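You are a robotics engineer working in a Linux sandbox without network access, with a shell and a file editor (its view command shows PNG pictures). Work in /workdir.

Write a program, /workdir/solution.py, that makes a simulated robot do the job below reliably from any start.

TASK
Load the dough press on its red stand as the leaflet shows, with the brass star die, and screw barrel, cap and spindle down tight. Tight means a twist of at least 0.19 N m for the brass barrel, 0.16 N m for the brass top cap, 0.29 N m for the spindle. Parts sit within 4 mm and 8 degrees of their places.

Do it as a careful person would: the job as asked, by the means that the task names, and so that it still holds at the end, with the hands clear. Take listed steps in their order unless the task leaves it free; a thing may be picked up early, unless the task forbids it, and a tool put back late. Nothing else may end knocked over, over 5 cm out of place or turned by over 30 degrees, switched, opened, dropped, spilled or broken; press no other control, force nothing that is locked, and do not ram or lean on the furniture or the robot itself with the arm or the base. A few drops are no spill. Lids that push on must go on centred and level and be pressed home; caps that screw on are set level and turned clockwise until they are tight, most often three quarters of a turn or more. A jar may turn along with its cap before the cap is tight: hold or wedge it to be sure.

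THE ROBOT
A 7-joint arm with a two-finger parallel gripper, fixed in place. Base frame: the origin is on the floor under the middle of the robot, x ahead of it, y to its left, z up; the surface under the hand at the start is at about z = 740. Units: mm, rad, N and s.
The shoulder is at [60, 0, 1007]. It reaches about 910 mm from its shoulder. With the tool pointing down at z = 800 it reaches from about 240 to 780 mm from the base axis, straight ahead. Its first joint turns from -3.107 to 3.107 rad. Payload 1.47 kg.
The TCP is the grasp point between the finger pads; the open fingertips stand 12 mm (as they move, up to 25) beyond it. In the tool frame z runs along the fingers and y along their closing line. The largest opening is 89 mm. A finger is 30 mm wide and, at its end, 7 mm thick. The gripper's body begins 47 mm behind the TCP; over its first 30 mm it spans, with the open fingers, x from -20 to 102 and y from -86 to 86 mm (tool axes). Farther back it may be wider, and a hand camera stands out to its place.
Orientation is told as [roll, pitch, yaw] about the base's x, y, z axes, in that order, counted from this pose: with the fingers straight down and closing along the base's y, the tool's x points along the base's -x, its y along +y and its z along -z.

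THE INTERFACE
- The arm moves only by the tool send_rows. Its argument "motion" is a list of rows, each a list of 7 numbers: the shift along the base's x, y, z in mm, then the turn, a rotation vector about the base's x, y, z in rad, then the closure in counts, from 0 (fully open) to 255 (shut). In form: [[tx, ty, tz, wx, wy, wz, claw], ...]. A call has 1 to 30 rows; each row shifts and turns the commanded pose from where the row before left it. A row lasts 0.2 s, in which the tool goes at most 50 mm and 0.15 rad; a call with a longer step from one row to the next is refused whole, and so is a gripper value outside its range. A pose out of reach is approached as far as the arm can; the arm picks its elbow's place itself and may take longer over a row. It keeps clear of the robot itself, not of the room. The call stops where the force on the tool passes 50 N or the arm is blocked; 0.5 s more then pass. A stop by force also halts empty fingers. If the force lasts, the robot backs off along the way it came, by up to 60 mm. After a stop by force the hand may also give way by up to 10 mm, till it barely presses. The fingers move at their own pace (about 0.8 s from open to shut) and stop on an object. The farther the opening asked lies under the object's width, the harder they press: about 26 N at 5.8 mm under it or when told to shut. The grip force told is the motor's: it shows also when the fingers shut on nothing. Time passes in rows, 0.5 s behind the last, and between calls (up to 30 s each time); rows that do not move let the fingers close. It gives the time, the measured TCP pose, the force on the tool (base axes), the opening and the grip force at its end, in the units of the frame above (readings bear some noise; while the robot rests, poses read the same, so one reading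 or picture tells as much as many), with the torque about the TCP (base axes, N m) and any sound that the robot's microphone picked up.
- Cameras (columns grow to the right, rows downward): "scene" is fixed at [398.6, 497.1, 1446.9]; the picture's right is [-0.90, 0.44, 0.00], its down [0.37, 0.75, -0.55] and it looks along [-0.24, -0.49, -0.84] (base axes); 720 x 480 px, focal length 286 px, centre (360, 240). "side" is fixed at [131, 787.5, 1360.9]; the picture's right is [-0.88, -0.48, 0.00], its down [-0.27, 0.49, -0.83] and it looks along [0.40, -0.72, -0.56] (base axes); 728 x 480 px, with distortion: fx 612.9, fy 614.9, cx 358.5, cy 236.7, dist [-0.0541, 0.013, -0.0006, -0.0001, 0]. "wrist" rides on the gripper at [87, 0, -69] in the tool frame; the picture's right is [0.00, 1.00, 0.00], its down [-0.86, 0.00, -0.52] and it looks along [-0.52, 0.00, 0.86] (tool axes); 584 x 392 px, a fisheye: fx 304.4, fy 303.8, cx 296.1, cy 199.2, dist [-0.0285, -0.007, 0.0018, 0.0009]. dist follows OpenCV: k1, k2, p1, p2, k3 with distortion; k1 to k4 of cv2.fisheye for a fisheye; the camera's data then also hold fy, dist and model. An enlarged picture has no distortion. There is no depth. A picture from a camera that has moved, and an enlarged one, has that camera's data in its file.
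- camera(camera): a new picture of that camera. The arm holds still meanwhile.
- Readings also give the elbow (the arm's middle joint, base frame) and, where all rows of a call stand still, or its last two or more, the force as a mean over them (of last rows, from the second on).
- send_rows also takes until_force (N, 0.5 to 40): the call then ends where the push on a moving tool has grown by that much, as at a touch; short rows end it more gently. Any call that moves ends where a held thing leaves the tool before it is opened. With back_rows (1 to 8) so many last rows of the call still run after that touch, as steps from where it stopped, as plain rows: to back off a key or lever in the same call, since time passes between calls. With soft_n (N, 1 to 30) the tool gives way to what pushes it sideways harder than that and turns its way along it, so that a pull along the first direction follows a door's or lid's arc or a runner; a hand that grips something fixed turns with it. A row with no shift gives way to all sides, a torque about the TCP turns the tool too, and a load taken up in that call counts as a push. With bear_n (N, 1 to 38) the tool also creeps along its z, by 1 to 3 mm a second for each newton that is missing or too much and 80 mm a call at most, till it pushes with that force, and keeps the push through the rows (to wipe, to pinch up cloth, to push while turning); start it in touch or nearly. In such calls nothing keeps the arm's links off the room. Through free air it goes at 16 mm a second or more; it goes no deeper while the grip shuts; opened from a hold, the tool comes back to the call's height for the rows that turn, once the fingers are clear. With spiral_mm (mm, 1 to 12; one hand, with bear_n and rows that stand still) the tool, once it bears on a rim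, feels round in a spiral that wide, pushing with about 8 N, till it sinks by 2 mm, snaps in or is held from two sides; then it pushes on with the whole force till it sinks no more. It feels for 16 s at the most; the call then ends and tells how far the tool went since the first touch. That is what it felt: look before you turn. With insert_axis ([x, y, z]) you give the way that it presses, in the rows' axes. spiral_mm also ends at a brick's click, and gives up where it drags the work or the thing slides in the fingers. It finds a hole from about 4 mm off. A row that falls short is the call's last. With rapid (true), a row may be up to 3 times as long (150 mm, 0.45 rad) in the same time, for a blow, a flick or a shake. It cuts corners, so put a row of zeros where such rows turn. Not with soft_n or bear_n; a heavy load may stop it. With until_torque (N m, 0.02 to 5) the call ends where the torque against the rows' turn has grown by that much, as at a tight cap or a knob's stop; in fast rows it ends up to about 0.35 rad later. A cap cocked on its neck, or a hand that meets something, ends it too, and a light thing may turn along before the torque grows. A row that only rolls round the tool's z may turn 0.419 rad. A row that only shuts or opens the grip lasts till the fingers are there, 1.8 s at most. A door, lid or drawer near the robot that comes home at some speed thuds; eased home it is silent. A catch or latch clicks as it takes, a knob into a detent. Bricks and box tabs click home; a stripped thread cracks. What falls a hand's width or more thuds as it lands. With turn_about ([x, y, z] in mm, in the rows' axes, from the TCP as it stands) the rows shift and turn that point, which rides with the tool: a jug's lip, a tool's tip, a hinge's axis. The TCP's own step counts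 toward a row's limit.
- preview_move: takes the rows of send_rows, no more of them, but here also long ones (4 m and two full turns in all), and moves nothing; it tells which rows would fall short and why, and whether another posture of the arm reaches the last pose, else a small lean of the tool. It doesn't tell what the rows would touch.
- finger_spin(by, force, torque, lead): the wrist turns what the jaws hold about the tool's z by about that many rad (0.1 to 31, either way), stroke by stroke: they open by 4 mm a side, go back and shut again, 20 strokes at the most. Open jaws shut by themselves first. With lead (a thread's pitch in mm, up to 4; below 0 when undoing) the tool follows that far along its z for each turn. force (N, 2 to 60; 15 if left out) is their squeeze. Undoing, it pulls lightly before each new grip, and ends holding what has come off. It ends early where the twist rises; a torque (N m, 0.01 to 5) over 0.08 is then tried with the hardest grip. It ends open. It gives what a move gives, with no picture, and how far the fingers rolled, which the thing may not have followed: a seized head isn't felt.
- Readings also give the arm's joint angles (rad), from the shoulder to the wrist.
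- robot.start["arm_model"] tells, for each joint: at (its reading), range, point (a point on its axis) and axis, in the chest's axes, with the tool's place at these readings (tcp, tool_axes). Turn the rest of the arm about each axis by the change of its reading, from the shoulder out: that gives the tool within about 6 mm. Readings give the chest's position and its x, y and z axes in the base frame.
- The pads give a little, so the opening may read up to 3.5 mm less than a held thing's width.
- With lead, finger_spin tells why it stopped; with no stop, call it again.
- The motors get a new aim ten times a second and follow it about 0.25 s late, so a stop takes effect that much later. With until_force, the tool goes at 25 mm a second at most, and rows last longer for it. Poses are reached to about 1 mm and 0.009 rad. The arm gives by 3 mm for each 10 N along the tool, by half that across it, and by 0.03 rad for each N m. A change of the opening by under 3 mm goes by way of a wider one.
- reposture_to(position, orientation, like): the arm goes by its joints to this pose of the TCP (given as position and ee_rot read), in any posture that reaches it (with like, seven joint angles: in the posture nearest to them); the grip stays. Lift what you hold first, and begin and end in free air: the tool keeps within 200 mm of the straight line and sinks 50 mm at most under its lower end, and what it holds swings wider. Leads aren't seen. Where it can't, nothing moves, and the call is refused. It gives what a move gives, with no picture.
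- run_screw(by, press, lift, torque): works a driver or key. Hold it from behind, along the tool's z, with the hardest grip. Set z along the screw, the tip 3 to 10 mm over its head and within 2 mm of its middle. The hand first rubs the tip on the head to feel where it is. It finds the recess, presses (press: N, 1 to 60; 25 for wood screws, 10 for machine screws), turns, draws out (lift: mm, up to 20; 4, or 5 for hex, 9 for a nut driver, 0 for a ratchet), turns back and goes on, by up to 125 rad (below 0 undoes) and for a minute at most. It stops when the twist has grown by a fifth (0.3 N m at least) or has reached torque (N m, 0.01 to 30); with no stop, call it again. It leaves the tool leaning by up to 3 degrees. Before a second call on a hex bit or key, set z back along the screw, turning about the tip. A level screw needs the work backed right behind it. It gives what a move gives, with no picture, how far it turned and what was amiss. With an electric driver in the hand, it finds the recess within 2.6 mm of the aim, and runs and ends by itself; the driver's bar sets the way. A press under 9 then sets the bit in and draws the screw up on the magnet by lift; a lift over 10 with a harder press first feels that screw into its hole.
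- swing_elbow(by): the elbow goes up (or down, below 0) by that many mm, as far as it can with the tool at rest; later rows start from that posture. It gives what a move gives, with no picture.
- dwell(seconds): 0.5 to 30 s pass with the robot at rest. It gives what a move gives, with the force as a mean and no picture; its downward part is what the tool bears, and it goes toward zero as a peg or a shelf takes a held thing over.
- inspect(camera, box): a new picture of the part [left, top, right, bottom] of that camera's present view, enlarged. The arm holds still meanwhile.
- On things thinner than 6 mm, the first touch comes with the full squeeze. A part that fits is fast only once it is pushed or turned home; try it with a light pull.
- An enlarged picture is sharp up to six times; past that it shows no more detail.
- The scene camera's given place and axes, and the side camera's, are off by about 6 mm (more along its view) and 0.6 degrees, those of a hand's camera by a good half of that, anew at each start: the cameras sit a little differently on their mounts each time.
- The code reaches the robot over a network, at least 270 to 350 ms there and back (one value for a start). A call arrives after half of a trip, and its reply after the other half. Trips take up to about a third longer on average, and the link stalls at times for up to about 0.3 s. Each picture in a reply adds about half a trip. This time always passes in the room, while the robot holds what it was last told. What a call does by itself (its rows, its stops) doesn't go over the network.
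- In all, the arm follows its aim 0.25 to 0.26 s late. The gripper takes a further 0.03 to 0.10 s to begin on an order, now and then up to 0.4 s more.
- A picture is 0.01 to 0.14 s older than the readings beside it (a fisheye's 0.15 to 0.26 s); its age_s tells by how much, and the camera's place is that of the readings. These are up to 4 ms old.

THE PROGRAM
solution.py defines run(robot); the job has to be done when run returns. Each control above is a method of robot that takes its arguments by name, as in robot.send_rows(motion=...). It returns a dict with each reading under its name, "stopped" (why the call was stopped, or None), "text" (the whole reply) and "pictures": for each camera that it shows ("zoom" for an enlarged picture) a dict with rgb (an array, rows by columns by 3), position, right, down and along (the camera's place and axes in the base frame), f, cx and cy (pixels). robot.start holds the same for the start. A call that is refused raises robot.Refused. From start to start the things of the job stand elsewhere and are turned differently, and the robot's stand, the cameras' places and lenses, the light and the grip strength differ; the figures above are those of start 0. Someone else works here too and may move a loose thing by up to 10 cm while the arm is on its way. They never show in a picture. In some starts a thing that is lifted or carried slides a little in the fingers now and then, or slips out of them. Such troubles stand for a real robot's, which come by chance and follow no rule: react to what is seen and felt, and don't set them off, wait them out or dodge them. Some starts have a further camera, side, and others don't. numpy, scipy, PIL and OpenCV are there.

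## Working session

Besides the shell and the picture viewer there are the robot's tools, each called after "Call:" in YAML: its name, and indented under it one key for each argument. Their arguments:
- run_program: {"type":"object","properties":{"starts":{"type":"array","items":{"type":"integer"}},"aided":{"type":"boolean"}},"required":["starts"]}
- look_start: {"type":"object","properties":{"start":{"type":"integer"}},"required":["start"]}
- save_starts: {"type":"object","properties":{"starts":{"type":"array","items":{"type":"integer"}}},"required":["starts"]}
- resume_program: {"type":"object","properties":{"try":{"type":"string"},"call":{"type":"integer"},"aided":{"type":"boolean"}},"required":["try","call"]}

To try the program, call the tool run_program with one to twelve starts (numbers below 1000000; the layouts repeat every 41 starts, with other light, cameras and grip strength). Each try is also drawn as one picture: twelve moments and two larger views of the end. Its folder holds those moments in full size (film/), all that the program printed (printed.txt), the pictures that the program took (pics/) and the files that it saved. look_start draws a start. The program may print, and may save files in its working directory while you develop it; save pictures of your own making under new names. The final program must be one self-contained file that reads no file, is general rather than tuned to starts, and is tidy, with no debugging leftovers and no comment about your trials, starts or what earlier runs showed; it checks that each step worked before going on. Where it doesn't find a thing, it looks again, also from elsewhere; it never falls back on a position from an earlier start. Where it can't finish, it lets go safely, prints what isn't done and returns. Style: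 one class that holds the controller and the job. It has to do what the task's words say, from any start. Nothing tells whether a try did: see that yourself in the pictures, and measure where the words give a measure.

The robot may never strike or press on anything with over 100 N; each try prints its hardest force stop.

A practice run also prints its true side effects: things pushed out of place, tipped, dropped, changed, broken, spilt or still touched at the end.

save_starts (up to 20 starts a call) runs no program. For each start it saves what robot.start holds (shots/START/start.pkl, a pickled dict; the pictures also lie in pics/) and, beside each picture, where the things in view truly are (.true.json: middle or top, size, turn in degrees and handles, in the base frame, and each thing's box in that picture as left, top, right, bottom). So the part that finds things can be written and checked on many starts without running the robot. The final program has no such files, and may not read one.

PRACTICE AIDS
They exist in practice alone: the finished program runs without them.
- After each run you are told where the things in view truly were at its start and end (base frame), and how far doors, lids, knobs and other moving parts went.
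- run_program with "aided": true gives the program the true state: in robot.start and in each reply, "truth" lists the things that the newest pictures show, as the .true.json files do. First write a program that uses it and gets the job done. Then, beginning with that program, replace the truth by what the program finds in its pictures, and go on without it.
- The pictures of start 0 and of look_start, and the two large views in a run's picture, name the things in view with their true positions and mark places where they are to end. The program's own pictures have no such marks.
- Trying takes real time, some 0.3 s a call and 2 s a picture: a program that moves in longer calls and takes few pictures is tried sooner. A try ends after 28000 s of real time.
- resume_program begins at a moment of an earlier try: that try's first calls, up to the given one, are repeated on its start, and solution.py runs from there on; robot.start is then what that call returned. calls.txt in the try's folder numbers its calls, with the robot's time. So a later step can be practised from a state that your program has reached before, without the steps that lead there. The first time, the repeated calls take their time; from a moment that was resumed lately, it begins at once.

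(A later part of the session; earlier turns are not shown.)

```bash
cd /workdir; cat src/g_job*
```

```text
# ---------------------------------------------------------------- the job

class Mishap(Exception):
    """Something didn't work out, and may be tried again."""


class Failure(Exception):
    """The job can't go on."""


class DoughPressJob:
    def __init__(self, robot):
        self.robot, self.state = robot, robot.start
        self.claw = 0.0
        self.mount = np.zeros(6)
        self.stand = self.post = self.wood = self.rough = self.bare = self.hold = None
        self.loose, self.loaded, self.tried = {}, {}, []
        self.die_in_doubt = False
        self.drop = None; self.rng = np.random.default_rng(SEED + int(abs(robot.start['wrist_force'][0] * 1000 + robot.start['position'][0] * 10 + robot.start['pictures']['scene']['position'][0] * 10)))  #DEV
        self.terrain = self.around = Terrain(SHOULDER)

    # ------------------------------------------------------------ moving

    @property
    def tool(self):
        axes = Rotation.from_euler("xyz", self.state["ee_rot"]).as_matrix() @ TOOL_DOWN
        return Pose(np.array(self.state["position"], float), axes)

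    @property
    def roll(self):
        return self.state["joint angles"][6]

    @property
    def holding(self):
        return self.hold is not None and abs(self.state["opening"] + 1 - self.hold.width) < 4

    def check_hold(self):
        if self.hold and not self.holding:
            raise Mishap(f"the {self.hold.shape.name} slipped out")

    def send(self, rows, **options):
        """Runs the rows with the present grip, and tells why they were stopped, if they were."""
        for first in range(0, len(rows), 30):
            motion = [[*map(float, row), self.claw] for row in rows[first:first + 30]]
            if self.drop is not None and len(rows) > 8:  #DEV
                for k, row in enumerate(motion):  #DEV
                    if first + k >= self.drop * (len(rows) - 3): row[6] = self.claw = 255 * (1 - (self.hold.width + 12) / FULL_OPENING)  #DEV
            self.state = self.robot.send_rows(motion=motion, **options)
            if self.state.get('sound'): log('SOUND', self.state['sound'], self.state['t'])  #DEV
            if self.state["stopped"] and (not options or 'left' in self.state['stopped'] or 'blocked' in self.state['stopped']): log('STOP', self.state['stopped'], self.state['t'], self.state['position'], self.state['wrist_force'])  #DEV
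            if self.state["stopped"]:
                return self.state["stopped"]
        return None

    def follow(self, poses, step=40.0, rest=2, **options):
        rows, last = [], self.tool
        for pose in poses:
            shift, spin = pose.p - last.p, turn_vector(pose.R @ last.R.T)
            pieces = max(1, int(np.ceil(max(norm(shift) / step, norm(spin) / 0.145))))
            rows += [np.r_[shift, spin] / pieces] * pieces
            last = pose
        return self.send(rows + [np.zeros(6)] * rest, **options)

    def shift(self, by, step=20.0, **options):
        return self.follow([self.tool.shifted(by)], step, **options)

    def settle(self, goal):
        """Makes up for what the arm is off, by less each time, as each move ends with some scatter."""
        self.follow([goal], 10)
        for share in (1 / 2, 1 / 3):
            miss = np.r_[goal.p - self.tool.p, turn_vector(goal.R @ self.tool.R.T)]
            self.send([share * miss] + [np.zeros(6)] * 2)

    def feel(self, by, step, force):
        """Shifts the tool from where it was told to be till it meets something, and tells whether it did."""
        pieces = int(np.ceil(norm(by) / step))
        return bool(self.send([np.r_[by / pieces, 0, 0, 0]] * pieces + [np.zeros(6)] * 2, until_force=force))

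    def travel(self, goal):
        """Goes to the goal by the lowest way on which the hand and its load clear everything."""
        self.straighten_arm()
        body, load = hand_skin(round(self.state["opening"])), self.hold
        if load:
            body = np.vstack([body, load.held.at(load.shape.skin)])
        path = sweep(self.tool, goal, 30 if load else 45, self.roll)
        if norm(goal.p - self.tool.p) > 12 or len(path) > 2:
            needs = [max(10 - self.terrain.gap(pose.at(body), 16), -arm_gap(self.terrain, pose),
                         TABLE + 50 - pose.at(body)[:, 2].min(), 0) for pose in path]
            path = [pose.shifted(UP * need) for pose, need in zip(path, ndimage.maximum_filter1d(needs, 3))]
        stop = self.follow([*path, goal], 30 if load else 48)
        self.drop = None  #DEV
        self.check_hold()
        if stop or norm(self.tool.p - goal.p) > 10:
            raise Mishap(f"the arm didn't get there ({stop or 'out of reach'})")

    def straighten_arm(self):
        """Brings the elbow back up if it has wandered to one side."""
        side = np.cross(UP, heading(azimuth(self.tool.along(-247))))
        if abs((self.state["elbow"] - SHOULDER) @ side) > 90:
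            log('elbow', self.state['elbow'], np.array(self.state['joint angles']), end=' -> ')  #DEV
            if abs(self.state["joint angles"][2]) > 1.4 and not self.hold:
                self.raise_elbow()
            else:
                self.state = self.robot.swing_elbow(by=300)
            log(self.state['elbow'], np.array(self.state['joint angles']), self.state['stopped'], np.array(posture(self.tool)))  #DEV

    def grip(self, opening):
        self.claw = float(np.clip(255 * (1 - opening / FULL_OPENING), 0, 255))
        self.send([np.zeros(6)])

    def raise_elbow(self):
        """Lifts the hand over everything on the table and brings the arm into its elbow-up posture."""
        self.shift(UP * max(1110 - self.tool.p[2], 0), 45)
        bearing, away = azimuth(self.tool.p), norm((self.tool.p - SHOULDER)[:2])
        place = SHOULDER * [1, 1, 0] + np.clip(away, 300, 450) * heading(bearing) + UP * 1110
        angles = Rotation.from_matrix(rolled_axes(place, -1.57) @ TOOL_DOWN).as_euler("xyz")
        try:
            self.state = self.robot.reposture_to(position=place.tolist(), orientation=angles.tolist(),
                                                 like=[bearing, -0.1, 0.0, 1.8, 0.0, 1.4, -1.57])
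        except self.robot.Refused:
            log('MISHAP reposture refused')  #DEV
            self.state = self.robot.swing_elbow(by=300)

    # ------------------------------------------------------------ seeing

    def zoom(self, point, radius, blur=1.2):
        """An enlarged picture of the hand camera round this point."""
        camera = self.tool @ CAMERA
        lens = Lens({**self.robot.start["pictures"]["wrist"], "position": camera.p,
                     **dict(zip(("right", "down", "along"), camera.R.T))}, self.mount)
        middle, half = lens.project(point), max(radius * lens.scale(point), 25)
        if not lens.shows(middle):
            raise Mishap("the camera doesn't point at the work")
        box = np.r_[np.maximum(middle - half, 0), np.minimum(middle + half, lens.size)]
        reply = self.robot.inspect(camera="wrist", box=[int(edge) for edge in box])
        self.truth = {t['name']: t for t in reply.get('truth', [])}  #DEV
        self.pic = reply["pictures"]["zoom"]  #DEV
        return View(reply["pictures"]["zoom"], self.mount, blur)

    def views(self, point, radius, stations, floor, blur=1.2):
        """Pictures of the point from those stations (roll, distance, slant, lean) that the arm reaches."""
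        views = []
        for roll, distance, slant, lean in stations:
            pose = viewing_pose(point, roll, distance, slant, floor, lean)
            if pose:
                self.travel(pose)
                views.append(self.zoom(point, radius, blur))
        return views

    def close_views(self, point, radius, slant=0.45, twist=0.0):
        """Two near pictures of the point from either side."""
        near = np.sign(self.roll) or 1
        around = ground_grid(point, 70, 5)
        floor = np.clip(self.terrain.height(around).max() + 20, TABLE + 115, TABLE + 280)
        return self.views(point, radius, [(side * 1.4 + twist, 190, slant, 0) for side in (near, -near)], floor)

    def hidden(self):
        """A test for the points that the fingers, as they stand now, or other things hide from an eye."""
        tool, fingers, terrain = self.tool, hand_boxes(self.state["opening"])[:3], self.around

        def test(points, eye):
            covered = terrain.hides(points, eye)
            if norm(eye - tool.at(CAMERA.p)) < 15:
                sight = points[:, None] + unit(eye - points)[:, None] * np.arange(0.0, 70.0, 3.0)[:, None]
                covered |= in_boxes(fingers, tool.local(sight), 1.0).any(1)
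            return covered
        return test

    def on_axis(self, point, within):
        return norm((point - self.stand.p)[:2]) < within

    def map_terrain(self, shape=None):
        """Maps what is known to stand on the table: all of it, and what there is around this part."""
        clouds = [pose.at(other.skin) for other, pose in (self.loose | self.loaded).items() if other is not shape]
        if self.post:
            clouds.append(self.post.at(POST.skin(3.0)))
        own, foot = [], 120.0
        if shape in self.loose:
            own = [self.loose[shape].at(shape.skin)]
            foot = max(foot, self.stand.local(own[0])[:, 0].max() + 10)
        self.around = Terrain(self.stand.p).adding(self.stand.at(STAND_SKIN), self.stand.at(leaflet_slope(foot)), *clouds)
        self.terrain = self.around.adding(*own)

    def find_stand(self):
        views = [View(picture, blur=0.5) for picture in self.robot.start["pictures"].values()]
        for bearing in (0.0, 0.6, -0.6, 1.2, -1.2, None):
            if any(self.measure_stand(place) for _, place in stand_candidates(views)[:2]):
                return True
            if bearing is not None:
                point = SHOULDER * [1, 1, 0] + 520 * heading(bearing) + UP * TABLE
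                views = self.views(point, 300, [(roll, 480, 0.4, 0) for roll in (-1.57, 1.57)], TABLE + 300, 0.8)
        return False

    def measure_stand(self, place):
        """Measures the stand's neck from all round, which also shows how the hand camera sits."""
        high = self.views(place, 110, [(roll, 380, 0.4, 0) for roll in (-1.57, 1.57)], TABLE + 300)
        found = stand_candidates(high)
        if not found or found[0][0] < 0.35:
            return False
        place = found[0][1]
        stations = (2.5, 175, 0.55, 0), (1.2, 210, 0.3, 0.4), (0, 175, 0.55, 0), (-1.2, 175, 0.55, 0.4), (-2.5, 200, 0.3, 0)
        near = self.views(place + UP * NECK.height, 45, stations, TABLE + 140)
        fit = locate_neck(place, high + near, self.mount)
        log('neck', fit.pose.p, fit.support, self.mount)  #DEV
        if len(near) < 3 or fit.support < 0.8:
            self.mount[:] = 0
            return False
        yaws = azimuth(place) + np.radians(np.arange(-90, 90))
        yaw = yaws[np.argmax(sum(plate_scores(view, fit.pose.p, yaws) for view in high))]
        self.stand = Pose(fit.pose.p, turn(UP * yaw))
        self.map_terrain()
        return True

    def search(self, shapes, tiles, twist=0.0):
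        """Looks down on the tiles from both sides, notes where these parts lie, and gives the pictures."""
        views = []
        for roll, order in ((twist - 1.57, tiles), (twist + 1.57, tiles[::-1])):
            for tile in order:
                views += self.views(np.r_[tile[:2], TABLE + 12], 170, [(roll, 430, 0.37, 0)], TABLE + 290, 0.8)
        if self.wood is None:
            self.wood = wood_hue(views)
        known = [self.stand.at(NECK.skin)] + [pose.at(shape.skin) for shape, pose in self.loaded.items()]
        table = ground_grid(np.mean(tiles, axis=0), np.ptp(tiles, axis=0).max() / 2 + 260, 3)
        plate = ground_grid(self.stand.p, 60, 3)
        for shape in shapes:
            spots = [(place, TABLE) for place in colour_spots(shape, views, self.wood, table, TABLE, known)[:8]]
            spots += [(place, PLATE_TOP) for place in colour_spots(shape, views, self.wood, plate, PLATE_TOP, known)[:1]]
            self.loose.pop(shape, None)
            if pose := best_sighting(shape, views, self.wood, spots):
                self.note(shape, pose)
                known.append(pose.at(shape.skin))
        return views

    def note(self, shape, pose):
        self.loose[shape] = pose
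        if shape is SPINDLE and shape.in_post(pose):
            self.post = pose

    def survey(self, wide=False):
        """Looks for all parts that are still to be loaded, and where the table is bare. Tells whether it saw any."""
        if wide:
            tiles = [(x, y) for k, x in enumerate((-230, 0, 230)) for y in (380, 140, -100, -340)[::(-1) ** k]]
        else:
            tiles = [(x, y) for k, x in enumerate((-130, 130)) for y in (210, -40, -290)[::(-1) ** k]]
        shapes = [shape for shape in (DOUGH, BARREL, CAP, DIE, PISTON, SPINDLE) if shape not in self.loaded]
        views = self.search(shapes, [self.stand.at([x, y, 0]) for x, y in tiles], 0.7 * wide)
        grid = ground_grid(self.stand.p, Terrain.HALF * Terrain.CELL, Terrain.CELL)
        self.rough, self.bare = table_maps(views, grid, self.wood)
        keep('table', rough=self.rough.astype(np.float16), bare=self.bare, stand=(self.stand.p, self.stand.R), mount=self.mount.copy(), wood=self.wood, loose={s.name: (p.p, p.R) for s, p in self.loose.items()})  #DEV
        return bool(self.loose)

    def examine(self, shape, twist=0.0):
        """Measures the part from near, where it was last seen. Gives those pictures, or None if it isn't there."""
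        self.map_terrain(shape)
        last = self.loose[shape]
        place = last.at(shape.mark)
        views = self.close_views(last.at(shape.middle), shape.reach + 22, twist=twist)
        if len(views) < 2:
            return None
        hidden, lowest = self.hidden(), last.at(shape.skin)[:, 2].min()
        fit = identify(shape, place, views, TABLE if lowest < TABLE + 30 else lowest - 9, hidden, [last])
        share = colour_share(shape, fit.pose, views, self.wood, hidden)
        if lowest > TABLE + 30 or (fit.support < 0.5 < share):
            others = [(NECK, self.stand), *self.loaded.items()]
            fit = identify_anyhow(shape, place, views, hidden, others, self.wood, fit)
            share = colour_share(shape, fit.pose, views, self.wood, hidden)
        if fit.pose.tilt < SLIGHT_TILT:
            level = fit.pose.turned(swing(fit.pose.axis, UP), fit.pose.at(shape.middle))
            fit = fit_outline(shape, level, views, (1.2, 0.8, 0.5), level=True, hidden=hidden)
        log('examine', shape.name, self.err(shape, last), self.err(shape, fit.pose), f'sup {fit.support:.2f} col {share:.2f}')  #DEV
        if fit.support < 0.5 or share < 0.5:
            return None
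        self.note(shape, fit.pose)
        self.map_terrain(shape)
        return views

    def locate(self, shape):
        """Measures the part, looking farther and farther afield if it isn't where it was."""
        for where, twist in (("there", 0.0), ("nearby", -0.5), ("table", 0.0), ("press", 0.3), ("afar", 0.5)):
< truncated lines 280-400 >
...ght.R)
        self.hold = replace(self.hold, held=tool.inverse() @ seen)
        return norm(seen.p - thought.p)

    def carry(self, plan, clearance, exact=True):
        """Brings the part over the place that plan gives for the present hold, and gives the pose for letting go."""
        for _ in range(4):
            release = plan(self.hold)
            if release is None:
                return None
            place = release @ self.hold.held
            self.travel(release.shifted(UP * clearance(place)))
            moved = self.measure_held()
            if moved is None and exact:
                raise Mishap(f"the {self.hold.shape.name} can't be made out in the fingers")
            if moved is None or (moved < 3 and plan(self.hold)):
                release = place @ self.hold.held.inverse()
                self.settle(release.shifted(UP * clearance(place)))
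                return release
        raise Mishap(f"the {self.hold.shape.name} keeps sliding in the fingers")

    def let_go(self):
        """Opens the fingers and draws them back till they are clear of the part."""
        hold, self.hold = self.hold, None
        self.loose[hold.shape] = self.tool @ hold.held
        self.grip(hold.width + 8)
        self.shift(-self.tool.axis * hold.standoff)
        self.map_terrain(hold.shape)

    def lower(self, release, beyond, short):
        """Lowers the held part till it rests, feeling round if it stops short. Gives how high it stays."""
        self.feel(-UP * (self.tool.p[2] - release.p[2] + beyond), 2, 5)
        log('set on', f'short {self.tool.p[2] - release.p[2]:.1f}', (self.tool @ self.hold.held).p - self.stand.p, bool(self.state['stopped']), self.state['wrist_force'], self.state['opening'])  #DEV
        if self.holding and self.tool.p[2] - release.p[2] > short:
            self.send([np.zeros(6)] * 2, bear_n=5, spiral_mm=3, insert_axis=[0, 0, -1])
            log('spiral', f'short {self.tool.p[2] - release.p[2]:.1f}', (self.tool @ self.hold.held).p - self.stand.p, self.state['stopped'])  #DEV
        self.check_hold()
        return self.tool.p[2] - release.p[2]

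    def set_down(self):
        """Sets the held part on a bare patch of the table, or the spindle into its post, upright if it can be."""
        shape = self.hold.shape
        spot = self.bare_spot(shape)
        for tilt in shape.stable:
            in_post = shape is SPINDLE and not tilt
            release = self.carry(lambda hold: self.rest_for(hold, spot, tilt), lambda place: 65 if in_post else 25, False)
            if release:
                log('set down', shape.name, tilt, f'lean {lean_of(release):.2f}', np.array(posture(release)), spot)  #DEV
                if self.lower(release, 4, 15 if in_post else np.inf) > 15 and in_post:
                    raise Mishap("the spindle doesn't go into its post")
                return self.let_go()
        raise Mishap(f"the {shape.name} can't be set down")

    def set_on(self, step):
        """Lowers the held part onto or into the press and lets it go, if that works with this hold."""
        hover = self.around.height(self.stand.p, 26) + 14 + 0.2 * step.shape.height
        shape = step.shape  #DEV
        if self.drops and self.seat_for(step, self.hold): self.drops -= 1; self.drop = self.rng.uniform(0.5, 1.0); log('INJECT', shape.name, f'{self.drop:.2f}', self.state['t'])  #DEV
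        for _ in range(3):
            release = self.carry(lambda hold: self.seat_for(step, hold), lambda place: hover - place.p[2])
            if release is None:
                return
            above = self.tool
            down = self.lower(release, 0, 5) < 5 if step.fall else self.lower(release, 4, 1.8) < 3
            if down and (step.shape is not SPINDLE or self.start_thread()):
                return self.let_go()
            if self.feel(UP * (above.p[2] - self.tool.p[2]), 5, 14) and self.state["wrist_force"][2] < -6:
                self.feel(-UP * 4, 2, 25)
                return self.let_go()

    # ------------------------------------------------------------ screwing

    def twist(self, angle, rate=0.14, **options):
        """Turns the tool clockwise round the press's axis, and tells whether it was stopped."""
        pieces = int(np.ceil(angle / rate))
        return bool(self.send([np.r_[0, 0, 0, -UP * angle / pieces]] * pieces + [np.zeros(6)] * 3, **options))

    def steady_twist(self):
        """The twist that the resting hand bears, from several readings."""
        readings = []
        for _ in range(5):
            self.send([np.zeros(6)])
            readings.append(self.state["wrist_torque"][2])
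        log(' steady', readings, end='')  #DEV
        return float(np.mean(readings))

    def start_thread(self):
        """Turns the held spindle into the cap, and tries with a light pull whether the thread has taken it."""
        pinch = (self.tool @ self.hold.held).along(self.hold.height)
        angle = free_turn(self.tool, pinch, 4.5)
        self.twist(max(angle, 0.3), bear_n=3, insert_axis=[0, 0, -1], turn_about=(pinch - self.tool.p).tolist())
        low = self.tool.p[2]
        for _ in range(6):
            self.send([np.r_[UP, 0, 0, 0]] * 2 + [np.zeros(6)] * 3)
            log('thread', angle, f'rise {self.tool.p[2] - low:.1f}', self.state['mean force'], (self.tool @ self.hold.held).p - self.stand.p, self.roll)  #DEV
            self.check_hold()
            if self.tool.p[2] > low + 2.5:
                return False
            if self.state["mean force"][2] < -3.5:
                break
        self.send([np.r_[-UP, 0, 0, 0]] * 2)
        return True

    def roll_by(self, angle):
        pieces = int(abs(angle) / 0.4) + 1
        self.send([np.r_[0, 0, 0, self.tool.axis * angle / pieces]] * pieces + [np.zeros(6)] * 2)

    def draw_tight(self, step):
        """Turns on by small steps till the part bears a firm twist, or the pads slip at well over the one needed."""
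        width, twists = self.state["opening"], [0.0]
        while self.roll < 2.5 and abs(self.state["opening"] - width) < 2:
            self.twist(0.03)
            twists.append(self.state["wrist_torque"][2])
            log(f'  {self.roll:.2f}:{twists[-1]:.2f}', self.state.get('sound', ''), end='')  #DEV
            if twists[-1] > FIRM_TWIST and self.steady_twist() > FIRM_TWIST - 0.03:
                log()  #DEV
                return True
        log()  #DEV
        return np.percentile(twists, 75) > 1.4 * step.torque

    def wind(self, step, width):
        """Screws the spindle down by its handle, half a turn at a time. Tells whether it got tight."""
        for _ in range(16):
            self.grip(0)
            first, held = self.roll, abs(self.state["opening"] - width) < 4
            tight = held and self.twist(max(2.1 - first, 0.1), rate=0.1, until_torque=0.16) and self.draw_tight(step)
            self.grip(width + 10)
            if tight or not held:
                return tight
            self.send([np.r_[-UP * PITCH * (self.roll - first) / (2 * np.pi), 0, 0, 0]])
            self.roll_by(-np.pi)
        return False

    def spin(self, step, width):
        """Screws the barrel or the cap down. Tells whether it got tight."""
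        for _ in range(4):
            self.state = self.robot.finger_spin(by=25, force=20, torque=0.8 * FIRM_TWIST, lead=PITCH)
            self.claw = 255 * (1 - self.state["opening"] / FULL_OPENING)
            log('spin', self.state['fingers rolled'], self.state['stopped'], self.state.get('sound', ''))  #DEV
            if "twist" in (self.state["stopped"] or ""):
                self.roll_by(1.4 - self.roll)
                self.grip(0)
                tight = self.draw_tight(step)
                self.grip(width + 10)
                if tight:
                    return True
        return False

    def tighten(self, step, pose):
        """Takes the part, which stands on the press in this pose, from above and screws it down."""
        hold = holds_of(step)[0]
        yaw = np.arctan2(pose.R[1, 0], pose.R[0, 0])
        turns = (0, np.pi) if step.shape is SPINDLE else np.arange(0, 6.2, 0.3)
        places = [(0, Pose(np.r_[self.stand.p[:2], pose.p[2]], turn(UP * (yaw + more)))) for more in turns]
        tool = plan_release(hold, places, self.around, 3.0, -1.0)
        if tool is None:
            raise Mishap(f"the hand can't get over the {step.shape.name}")
        standoff = hold.standoff
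        self.grip(hold.width + 12)
        self.travel(tool.shifted(UP * standoff))
        self.settle(tool.shifted(UP * standoff))
        screw = self.wind if step.shape is SPINDLE else self.spin
        tight = not self.feel(-UP * standoff, 4, 4) and screw(step, hold.width)
        self.shift(UP * standoff)
        return tight

    # ------------------------------------------------------------ the steps

    def on_press(self, step):
        """The part's pose, if the pictures show it standing upright on the press's axis."""
        shape = step.shape
        self.map_terrain(shape)
        home = upright(self.stand.along(step.home))
        guesses = [home.turned(UP * yaw, home.p) for yaw in (np.arange(0, np.pi, 0.1) if shape is SPINDLE else [0])]
        for twist in (0.0, -0.8):
            views = self.close_views(home.along(shape.height), shape.radius + 16, 0.25 if step.fall else 0.45, twist)
            if len(views) < 2:
                continue
            hidden = self.hidden()
            rises = range(-4, round(step.seat - step.home) + 6)
            fits = [fit_outline(shape, guess, views, hidden=hidden) for guess in search_outline(shape, guesses, views, 3, rises, 2, hidden)]
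            fit = max(fits, key=lambda fit: fit.support)
            share = colour_share(shape, fit.pose, views, self.wood, hidden)
            off = fit.pose.at(shape.middle) - home.at(shape.middle)
            if step.torque: log('TRUTH', {k: (v['centre'], v.get('turn'), v.get('yaw')) for k, v in self.truth.items() if k in [s.shape.name for s in STEPS]})  #DEV
            log('on press', shape.name, off, f'tilt {np.degrees(fit.pose.tilt):.1f} sup {fit.support:.2f} col {share:.2f}', self.err(shape, fit.pose))  #DEV
            if (fit.support > (0.5 if share > 0.4 else 0.75) and fit.pose.tilt < (0.2 if step.fall else 0.07)
                    and norm(off[:2]) < (4.5 if step.fall else 2.5) and -4.5 < off[2] < step.seat - step.home + 3.5):
                self.loose[shape] = fit.pose
                return fit.pose
        return None

    def advance(self, step):
        """Does the next thing that this part needs, and tells whether it is now loaded."""
        shape = step.shape
        if self.holding:
            self.set_down()
        near = shape in self.loose and self.on_axis(self.loose[shape].at(shape.middle), 25)
        if not (near and (pose := self.on_press(step))):
            views = self.locate(shape)
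            if self.die_in_doubt and not self.on_axis(self.loose[shape].at(shape.middle), 90):
                self.die_in_doubt = False
                self.loose[DIE] = self.loaded.pop(DIE)
                self.load(STEPS[0])
            else:
                self.pick(step, views)
                if not self.die_in_doubt:
                    self.set_on(step)
            return False
        self.die_in_doubt = False
        if not step.torque:
            return True
        if not self.tighten(step, pose):
            raise Mishap(f"the {shape.name} didn't get tight")
        pose = self.on_press(step)
        if pose is None or pose.p[2] > self.stand.p[2] + step.home + 3.5:
            raise Mishap(f"the {shape.name} isn't screwed home")
        return True

    def persist(self, action, tries):
        """Repeats the action, clearing up after each mishap, till it reports success. Tells whether it did."""
        for _ in range(tries):
            try:
                if action():
                    return True
            except (Mishap, self.robot.Refused) as mishap:
                print(f"Trying again: {mishap}.")
                log('MISHAP', mishap, self.state['t'])  #DEV
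                self.recover()
        return False

    def load(self, step):
        shape = step.shape
        self.tried.clear()
        self.drops = int(shape.name in DROP); DROP[:] = [n for n in DROP if n != shape.name]  #DEV
        if not self.persist(lambda: self.advance(step), 20):
            raise Failure(f"the {shape.name} couldn't be loaded")
        log('LOADED', shape.name, self.state['t'], f'cpu {time.process_time():.0f} wall {time.time() - T0:.0f}')  #DEV
        self.loaded[shape] = self.loose.pop(shape)

    def recover(self):
        """Draws the hand back and, if the part has left it, notes where that part has likely come down."""
        if self.hold and not self.holding:
            shape = self.hold.shape
            place = (self.tool @ self.hold.held).at(shape.mark)
            self.loose[shape] = shape.resting(place, self.around.height(place), np.eye(3))
            self.die_in_doubt |= shape is BARREL and self.on_axis(place, 120)
            self.hold = None
            self.grip(max(self.state["opening"] + 12, 40))
        self.shift(-self.tool.axis * 40)

    def stand_clear(self):
        """Puts down whatever the hand still holds, and lifts the hand off the work."""
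        if self.holding:
            try:
                self.set_down()
            except Mishap:
                self.feel(UP * (TABLE - self.tool.p[2]), 4, 4)
                self.let_go()
        self.shift(UP * max(TABLE + 260 - self.tool.p[2], 0), 45)

    def run(self):
        try:
            self.raise_elbow()
            if not self.persist(self.find_stand, 2):
                raise Failure("the red stand wasn't found")
            self.persist(self.survey, 3)
            for step in STEPS:
                self.load(step)
            print("The press is loaded and screwed tight.")
        except (Failure, Mishap, self.robot.Refused) as trouble:
            left = ", ".join(step.shape.name for step in STEPS if step.shape not in self.loaded)
            print(f"Stopped, as {trouble}. Not done: {left}.")
        self.stand_clear()

    def err(self, shape, pose):  #DEV
        t = self.truth.get(shape.name)  #DEV
        pts = pose.at(shape.skin)  #DEV
        return f"[{' '.join(f'{v:.1f}' for v in pose.at(shape.middle) - t['centre'])} t{np.degrees(pose.tilt):.0f}/{t['tilt']}]" if t else f'{pose.at(shape.middle).round()} t{np.degrees(pose.tilt):.0f}'  #DEV


import time; T0 = time.time(); LOG = open('log.txt', 'w')  #DEV
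KEPT = count()  #DEV
SEED, DROP = 0, []  #DEV
def keep(kind, **d):  #DEV
    import pickle; pickle.dump(d, open(f'{kind}_{next(KEPT):03}.pkl', 'wb'))  #DEV
def log(*a, **k):  #DEV
    print(*a, **k, file=LOG, flush=True)  #DEV


def run(robot):
    np.set_printoptions(suppress=True, precision=2, linewidth=200)  #DEV
    DoughPressJob(robot).run()
```

```bash
cd /workdir; sed -n 276,402p src/g_job.py
```

```text
    def locate(self, shape):
        """Measures the part, looking farther and farther afield if it isn't where it was."""
        for where, twist in (("there", 0.0), ("nearby", -0.5), ("table", 0.0), ("press", 0.3), ("afar", 0.5)):
            if where == "nearby" and shape in self.loose:
                self.search([shape], [self.loose[shape].p])
            elif where == "press":
                self.loose[shape] = shape.resting(self.stand.p, self.around.height(self.stand.p, 26) - 12, np.eye(3))
            elif where in ("table", "afar"):
                self.survey(wide=where == "afar")
            if shape in self.loose and (views := self.examine(shape, twist)):
                return views
        raise Failure(f"the {shape.name} wasn't found")

    # ------------------------------------------------------------ picking and placing

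    def seat_for(self, step, hold):
        """A tool pose that sets the part on the press. The spindle must then be turned far before it is let go."""
        places = []
        if step.shape is SPINDLE and self.post and hold.pitch > 0.45:
            return None
        for yaw in YAWS:
            place = Pose(self.stand.along(step.seat), turn(UP * yaw))
            room = free_turn(place @ hold.held.inverse(), place.p, 4.5) if step.shape is SPINDLE else 4.5
            if room > 1.7:
                places.append((-room, place))
        return plan_release(hold, places, self.around, step.fall, self.roll if self.holding else 0.0)

    def bare_spot(self, shape):
        """A patch of bare table within easy reach, for setting a part down."""
        grid = ground_grid(self.stand.p, Terrain.HALF * Terrain.CELL, Terrain.CELL)
        room = ndimage.distance_transform_edt(self.bare & (self.around.height(grid) < TABLE + 2)) * Terrain.CELL
        cost = (np.abs(np.linalg.norm((grid - SHOULDER)[..., :2], axis=2) - 480)
                + 0.3 * np.linalg.norm((grid - self.stand.p)[..., :2], axis=2)
                + 8 * np.maximum(shape.reach + 40 - room, 0) + 2 * np.maximum(130 - room, 0))
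        return grid[np.unravel_index(cost.argmin(), cost.shape)]

    def rest_for(self, hold, spot, tilt):
        """A tool pose that sets the part down at this tilt. If it lies, its top should point half towards the robot."""
        if hold.shape is SPINDLE and not tilt:
            poses = [Pose(self.post.p, turn(UP * yaw)) for yaw in YAWS if self.post]
        else:
            poses = [hold.shape.resting(spot, TABLE, turn(UP * yaw) @ turn([0, pitch, 0]))
                     for yaw, pitch in product(YAWS, {tilt, -tilt})]
        places = []
        for pose in poses:
            if lean_of(tool := pose @ hold.held.inverse()) < LEAN_LIMIT:
                places.append((6 * abs(pose.axis @ heading(azimuth(spot)) + 0.6) + self.clutter(tool, hold.width), pose))
        return plan_release(hold, places, self.around, 0.0, 0.0)

    def clutter(self, tool, opening):
        """How likely the pictures make it that the fingertips meet a low edge, or the hand a low thing."""
        local = hand_skin(opening)
        points = tool.at(local)
        cells = self.terrain.cells(points)
        tips, low = points[:, 2] < TABLE + 14, (points[:, 2] < TABLE + 45) & (local[:, 2] < -30)
        return 3 * self.rough[cells][tips].sum() / max(tips.sum(), 1) + 0.03 * (low & ~self.bare[cells]).sum()

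    def grasp_risk(self, tool, opening):
        """What speaks against this grasp: the clutter, and failed tries like it. Two of these rule it out."""
        failed = sum(abs(other.R[:, 1] @ tool.R[:, 1]) ** 8 for other in self.tried
                     if norm(other.p - tool.p) < 20 and angle_between(other.axis, tool.axis) < 0.3)
        return self.clutter(tool, opening) + (3 * failed if failed < 1.3 else np.inf)

    def choose_grasp(self, step):
        """The best grasp that lets the part go straight onto the press or, failing that, be set down better."""
        shape, pose = step.shape, self.loose[step.shape]
        if shape is PISTON and self.on_axis(pose.along(6), 8) and 0.7 < pose.tilt < 2.4:
            # Jammed on edge in the barrel's mouth, it swivels square as the pads close on its faces.
            pose = pose.turned(swing(pose.axis, pose.axis * [1, 1, 0]), pose.along(6))
        around = self.around.adding(ground_under(shape, pose))
        spot = self.bare_spot(shape)
        for tilt in (None, *shape.stable):
            leads_on = cache(lambda hold: self.seat_for(step, hold) if tilt is None else self.rest_for(hold, spot, tilt))
            if grasp := plan_grasp(step, pose, tilt or 0.0, around, self.grasp_risk, leads_on):
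                hold, tool, opening = grasp  #DEV
                log('grasp', f'hold {hold.cost:.2f} lean {lean_of(tool):.2f} open {opening} via {tilt} crowd {crowding(around, tool.at(hand_skin(opening)))} risk {self.grasp_risk(tool, opening):.2f}', np.array(posture(tool)))  #DEV
                return grasp
        self.tried.clear()
        raise Mishap(f"the fingers can't get at the {shape.name}")

    def pick(self, step, views):
        shape = step.shape
        hold, tool, opening = self.choose_grasp(step)
        seen = self.loose[shape]
        self.tried.append(tool)
        self.grip(opening)
        self.travel(tool.shifted(-tool.axis * hold.standoff))
        view, hidden = self.zoom(seen.at(shape.middle), shape.reach + 10), self.hidden()
        check = fit_outline(shape, seen, [view], (2.5, 1.5, 0.8), level=True, hidden=hidden)
        fit = fit_outline(shape, seen, views + [view], (1.5, 0.8, 0.5), level=True, hidden=hidden)
        log('pregrasp', self.err(shape, check.pose), f'{check.support:.2f}', self.err(shape, fit.pose), f'{fit.support:.2f}')  #DEV
        if check.support < 0.4 or norm((check.pose.p - seen.p)[:2]) > 3.5:
            raise Mishap(f"the {shape.name} isn't where it was")
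        tool = tool.shifted(fit.pose.p - seen.p)
        self.settle(tool.shifted(-tool.axis * hold.standoff))
        if self.feel(tool.axis * hold.standoff, 4, 4) and (tool.p - self.tool.p) @ tool.axis > 1.2 + lean_of(tool):
            log('met', tool.p - self.tool.p, self.state['wrist_force'])  #DEV
            raise Mishap(f"the fingers met something beside the {shape.name}")
        self.grip(0)
        self.hold = replace(hold, held=hold.held.shifted(self.tool.local(tool.p) * [1, 0, 1]))
        log('gripped', self.state['opening'], self.tool.p - tool.p, self.state['wrist_force'], np.array(self.state['joint angles']))  #DEV
        if not self.holding:
            raise Mishap(f"the fingers didn't close on the {shape.name} as they should")
        self.terrain = self.around
        if self.feel(seen.axis * 50 if shape is SPINDLE and shape.in_post(seen) else UP * 15, 5, 14):
            log('lift stop', self.state['stopped'], self.tool.p - tool.p, self.state['wrist_force'], self.state['opening'])  #DEV
            self.check_hold()
            if self.state["wrist_force"][2] < -6:
                self.feel(tool.p - self.tool.p, 2, 25)
                self.let_go()
                raise Mishap(f"the {shape.name} didn't come up")
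        self.tried.pop()

    def measure_held(self):
        """Sees how the part sits in the fingers. Gives how far its foot is from where it was thought to be, or None."""
        tool, shape = self.tool, self.hold.shape
        thought = tool @ self.hold.held
        view = self.zoom(thought.at(shape.middle), shape.reach + 18)
        fit = fit_held(shape, thought, self.hold.height, tool, view, self.hidden())
        keep('held', shape=shape.name, thought=(thought.p, thought.R), height=self.hold.height, tool=(tool.p, tool.R), pic=self.pic, mount=self.mount.copy(), opening=self.state['opening'], truth=self.truth.get(shape.name))  #DEV
        log('->', tool.inverse().R @ (fit.pose.along(self.hold.height) - thought.along(self.hold.height)), f'{np.degrees(angle_between(fit.pose.axis, thought.axis)):.1f}', self.err(shape, fit.pose))  #DEV
        if fit.support < 0.4:
            return None
        seen = Pose(fit.pose.p, turn(swing(thought.axis, fit.pose.axis)) @ thought.R)
        self.hold = replace(self.hold, held=tool.inverse() @ seen)
        return norm(seen.p - thought.p)
```

```bash
cd /workdir; cat src/a_geom.py src/b_shapes.py
```

```text
"""Loads the dough press: die, barrel, dough, piston, cap and spindle, in the leaflet's order.

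Parts are found by colour in the hand camera's pictures and then measured by fitting their
outlines to the edges in close views. Units are mm, rad, N and N m, in the base frame.
"""
from dataclasses import dataclass, replace
from functools import cache
from heapq import heappop, heappush
from itertools import count, product

import cv2
import numpy as np
from scipy import ndimage
from scipy.optimize import least_squares
from scipy.spatial.transform import Rotation

UP = np.array([0.0, 0.0, 1.0])
TOOL_DOWN = np.diag([-1.0, 1.0, -1.0])
TABLE = 740.0


# ---------------------------------------------------------------- geometry

def norm(v):
    return float(np.linalg.norm(v))


def unit(v):
    v = np.asarray(v, float)
    return v / np.maximum(np.linalg.norm(v, axis=-1, keepdims=True), 1e-9)


def wrap(angle):
    return (angle + np.pi) % (2 * np.pi) - np.pi


def turn(vector):
    return Rotation.from_rotvec(vector).as_matrix()


def turn_vector(matrix):
    return Rotation.from_matrix(matrix).as_rotvec()


def heading(angle):
    return np.array([np.cos(angle), np.sin(angle), 0.0])


def angle_between(a, b):
    return float(np.arctan2(norm(np.cross(a, b)), np.dot(a, b)))


def swing(a, b):
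    """The shortest turn that takes direction a to direction b, as a rotation vector."""
    axis = np.cross(a, b)
    if norm(axis) < 1e-9:
        axis = np.cross(a, [0.6, 0.8, 0.0])
    return unit(axis) * angle_between(a, b)


def ground_grid(centre, half, cell):
    steps = np.arange(-half, half + 1e-6, cell)
    return np.dstack([*np.meshgrid(centre[0] + steps, centre[1] + steps, indexing="ij"), np.zeros((len(steps),) * 2)])


def tool_axes(yaw, back=UP):
    """The tool's axes at this yaw, with its back leaning towards the given direction."""
    return turn(swing(UP, unit(back))) @ turn(UP * yaw) @ TOOL_DOWN


def yaw_and_lean(axes):
    lean = swing(UP, -axes[:, 2])
    level = turn(-lean) @ axes @ TOOL_DOWN
    return float(np.arctan2(level[1, 0], level[0, 0])), lean


@dataclass
class Pose:
    """A place and a set of axes. A part's place is the middle of its foot, its z its own axis."""
    p: np.ndarray
    R: np.ndarray

    @property
    def axis(self):
        return self.R[:, 2]

    @property
    def tilt(self):
        return angle_between(self.axis, UP)

    def at(self, local):
        return self.p + np.asarray(local, float) @ self.R.T

    def along(self, height):
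        return self.p + self.axis * height

    def local(self, points):
        return (np.asarray(points, float) - self.p) @ self.R

    def shifted(self, shift):
        return Pose(self.p + shift, self.R)

    def turned(self, vector, about):
        rotation = turn(vector)
        return Pose(about + rotation @ (self.p - about), rotation @ self.R)

    def inverse(self):
        return Pose(-self.p @ self.R, self.R.T)

    def __matmul__(self, other):
        return Pose(self.at(other.p), self.R @ other.R)


def upright(place):
    return Pose(np.array(place, float), np.eye(3))


# ---------------------------------------------------------------- the parts' shapes

class Turned:
    """A body of revolution: its section, the circles that show as edges and its plain walls.

    A circle that is listed several times counts that much more in a fit.
    """
    CELL = 0.25

    def __init__(self, section, rings, walls, place=None):
        self.rings, self.walls = rings, walls
        self.place = place or upright([0, 0, 0])
        self.section = np.array(section, float)
        self.low = self.section[:, 1].min() - 1
        size = (self.section.max(0) - [0, self.low]) / self.CELL + 8
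        solid = np.zeros((int(size[1]), int(size[0])), np.uint8)
        cv2.fillPoly(solid, [np.round((self.section - [0, self.low]) / self.CELL).astype(np.int32)], 1)
        self.solid = cv2.erode(solid, np.ones((5, 5), np.uint8)) > 0

    def holds(self, points):
        q = self.place.local(points)
        row = np.clip((q[..., 2] - self.low) / self.CELL, 0, self.solid.shape[0] - 1).astype(int)
        col = np.clip(np.hypot(q[..., 0], q[..., 1]) / self.CELL, 0, self.solid.shape[1] - 1).astype(int)
        return self.solid[row, col]

    def edges(self, eye, spacing):
        """Points on the rings and on the walls' outlines as seen from eye, and their tangents."""
        eye = self.place.local(eye)
        points, tangents = [], []
        for radius, height in self.rings:
            a = np.linspace(0, 2 * np.pi, max(int(2 * np.pi * radius / spacing), 8), endpoint=False)
            points.append(np.c_[radius * np.cos(a), radius * np.sin(a), np.full(len(a), height)])
            tangents.append(np.c_[-np.sin(a), np.cos(a), np.zeros(len(a))])
        away = np.hypot(eye[0], eye[1])
        for radius, low, high in self.walls:
            if away > 2 * radius:
                seen = (high - low) * away / norm(eye)
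                heights = np.linspace(low, high, int(seen / spacing) + 3)[1:-1]
                for side in (-1, 1):
                    foot = radius * heading(np.arctan2(eye[1], eye[0]) + side * np.arccos(radius / away))
                    points.append(foot + np.outer(heights, UP))
                    tangents.append(np.tile(UP, (len(heights), 1)))
        return self.place.at(np.vstack(points)), np.vstack(tangents) @ self.place.R.T

    def skin(self, spacing):
        """Points all over the surface."""
        points = []
        for a, b in zip(self.section, np.roll(self.section, -1, 0)):
            for radius, height in np.linspace(a, b, int(norm(b - a) / spacing) + 1, endpoint=False):
                if radius > 0:
                    angles = np.linspace(0, 2 * np.pi, int(2 * np.pi * radius / spacing) + 4, endpoint=False)
                    points += [radius * heading(angle) + UP * height for angle in angles]
        return self.place.at(points)


class Shape:
    """A part, made of bodies of revolution. The last one has the colour, and its middle is the mark.

    stable are the tilts at which the part stays when it is set down, askew those on an edge.
    """
    SIGHT = np.r_[np.arange(1.0, 12.0), np.arange(12.0, 100.0, 2.5)]

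    def __init__(self, name, *bodies, colour="gold", stable=(), askew=()):
        self.name, self.bodies, self.colour, self.stable, self.askew = name, bodies, colour, stable, askew
        self.skin = np.vstack([body.skin(4.0) for body in bodies])
        self.height = self.skin[:, 2].max()
        self.radius = np.hypot(self.skin[:, 0], self.skin[:, 1]).max()
        self.middle = UP * self.height / 2
        self.reach = np.linalg.norm(self.skin - self.middle, axis=1).max()
        self.coloured = bodies[-1].skin(4.0)
        self.mark = (self.coloured.min(0) + self.coloured.max(0)) / 2

    def resting(self, place, floor, axes):
        """The pose with these axes that has its mark over place and its lowest point on floor."""
        foot = place - axes @ self.mark
        return Pose(np.r_[foot[:2], floor - (self.skin @ axes[2]).min()], axes)

    def resting_poses(self, place, floor, tilts):
        """The ways it may lie at this place with these tilts."""
        poses = []
        for tilt in tilts:
            ways = int(np.ceil(2 * np.pi * np.sin(tilt) * self.reach / 7 + 1e-6)) if len(self.bodies) == 1 else 32
            for angle in np.arange(ways) * 2 * np.pi / ways:
                poses.append(self.resting(place, floor, turn(UP * angle) @ turn([0, tilt, 0])))
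        return poses

    def outline(self, pose, eye, spacing):
        """The edge points that the part itself doesn't hide from eye, in its own frame."""
        eye = pose.local(eye)
        points, tangents = map(np.vstack, zip(*(body.edges(eye, spacing) for body in self.bodies)))
        sight = points[:, None] + unit(eye - points)[:, None] * self.SIGHT[:, None]
        seen = ~np.any([body.holds(sight).any(1) for body in self.bodies], axis=0)
        return points[seen], tangents[seen]


class Spindle(Shape):
    @staticmethod
    def in_post(pose):
        return pose.tilt < 0.3 and pose.p[2] < TABLE + 25

    def outline(self, pose, eye, spacing):
        points, tangents = super().outline(pose, eye, spacing)
        seen = points[:, 2] > (42 if self.in_post(pose) else -1)
        return points[seen], tangents[seen]


NECK = Shape("neck", Turned(
    [(19, -8), (25.2, -8), (25.2, 11.3), (24.55, 12), (19.9, 12), (19, 11.1)],
    rings=[(24.55, 12), (19.9, 12)], walls=[]))
DIE = Shape("brass star die", Turned(
    [(0, 0), (18, 0), (18, 4), (23.5, 4), (23.5, 11.4), (22.9, 12), (0, 12)],
    rings=[(23.2, 12), (23.6, 4.3), (18, 0)], walls=[(23.5, 4, 12)]),
    stable=(0, 1.57, np.pi), askew=(0.22, 0.45))
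BARREL = Shape("brass barrel", Turned(
    [(25.7, 0), (29.3, 0), (29.3, 21), (25, 25), (25, 94), (22, 94), (22, 18), (25.7, 18)],
    rings=[(24.2, 94), (21.8, 94), (25.3, 82.3), (25.3, 25.2), (29.5, 0.5), (25.7, 0)],
    walls=[(25, 26, 92), (29.6, 0, 20)]),
    stable=(0, 1.63, np.pi), askew=(0.12, 0.25))
DOUGH = Shape("dough roll", Turned(
    [(0, 0), (15.5, 0), (19, 4), (19, 44), (15.5, 48), (0, 48)],
    rings=[(15.4, 48), (18.7, 43.8), (18.8, 4), (15.4, 0)], walls=[(18.9, 4, 44)]),
    colour="yellow", stable=(0, 1.57), askew=(0.25,))
PISTON = Shape("white piston", Turned(
    [(0, 0), (20.5, 0), (20.5, 12), (8, 12), (8, 26), (0, 26)],
    rings=[(20.1, 12), (20.1, 0.5), (7.7, 25.7)], walls=[(20.4, 0, 12), (8, 12, 26)]),
    colour="white", stable=(0, 1.57, 2.3), askew=(0.22, 0.45, np.pi))
CAP = Shape("brass top cap", Turned(
    [(25.6, 0), (28.8, 0), (28.8, 17), (11, 17), (11, 25), (6.3, 25), (6.3, 12), (25.6, 12)],
    rings=[(28.2, 17), (28.9, 0.5), (11.1, 25.1), (7.3, 25.2), (11.8, 17), (25.7, 0)], walls=[(29.2, 0, 17)]),
    stable=(0, 1.57, np.pi), askew=(0.17, 0.34, 2.72))
POST = Turned([(0, 0), (18, 0), (18, 40), (0, 40)], rings=[], walls=[])
SPINDLE = Spindle("spindle", Turned(
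    [(0, 0), (4.8, 0), (5.8, 1.5), (5.8, 74), (9, 74), (9, 92), (0, 92)],
    rings=[(8.5, 91.5), (9.1, 74.1)] + 4 * [(5.6, 1)], walls=[(5.85, 3, 73)]), Turned(
    [(0, -32), (7, -32), (8, -31), (8, 31), (7, 32), (0, 32)],
    rings=[(7.1, -31.5), (7.1, 31.5)], walls=[(7.9, -31, -9), (7.9, 9, 31)],
    place=Pose(UP * 83, turn([np.pi / 2, 0, 0]))),
    colour="dark", stable=(0, 1.53))
```

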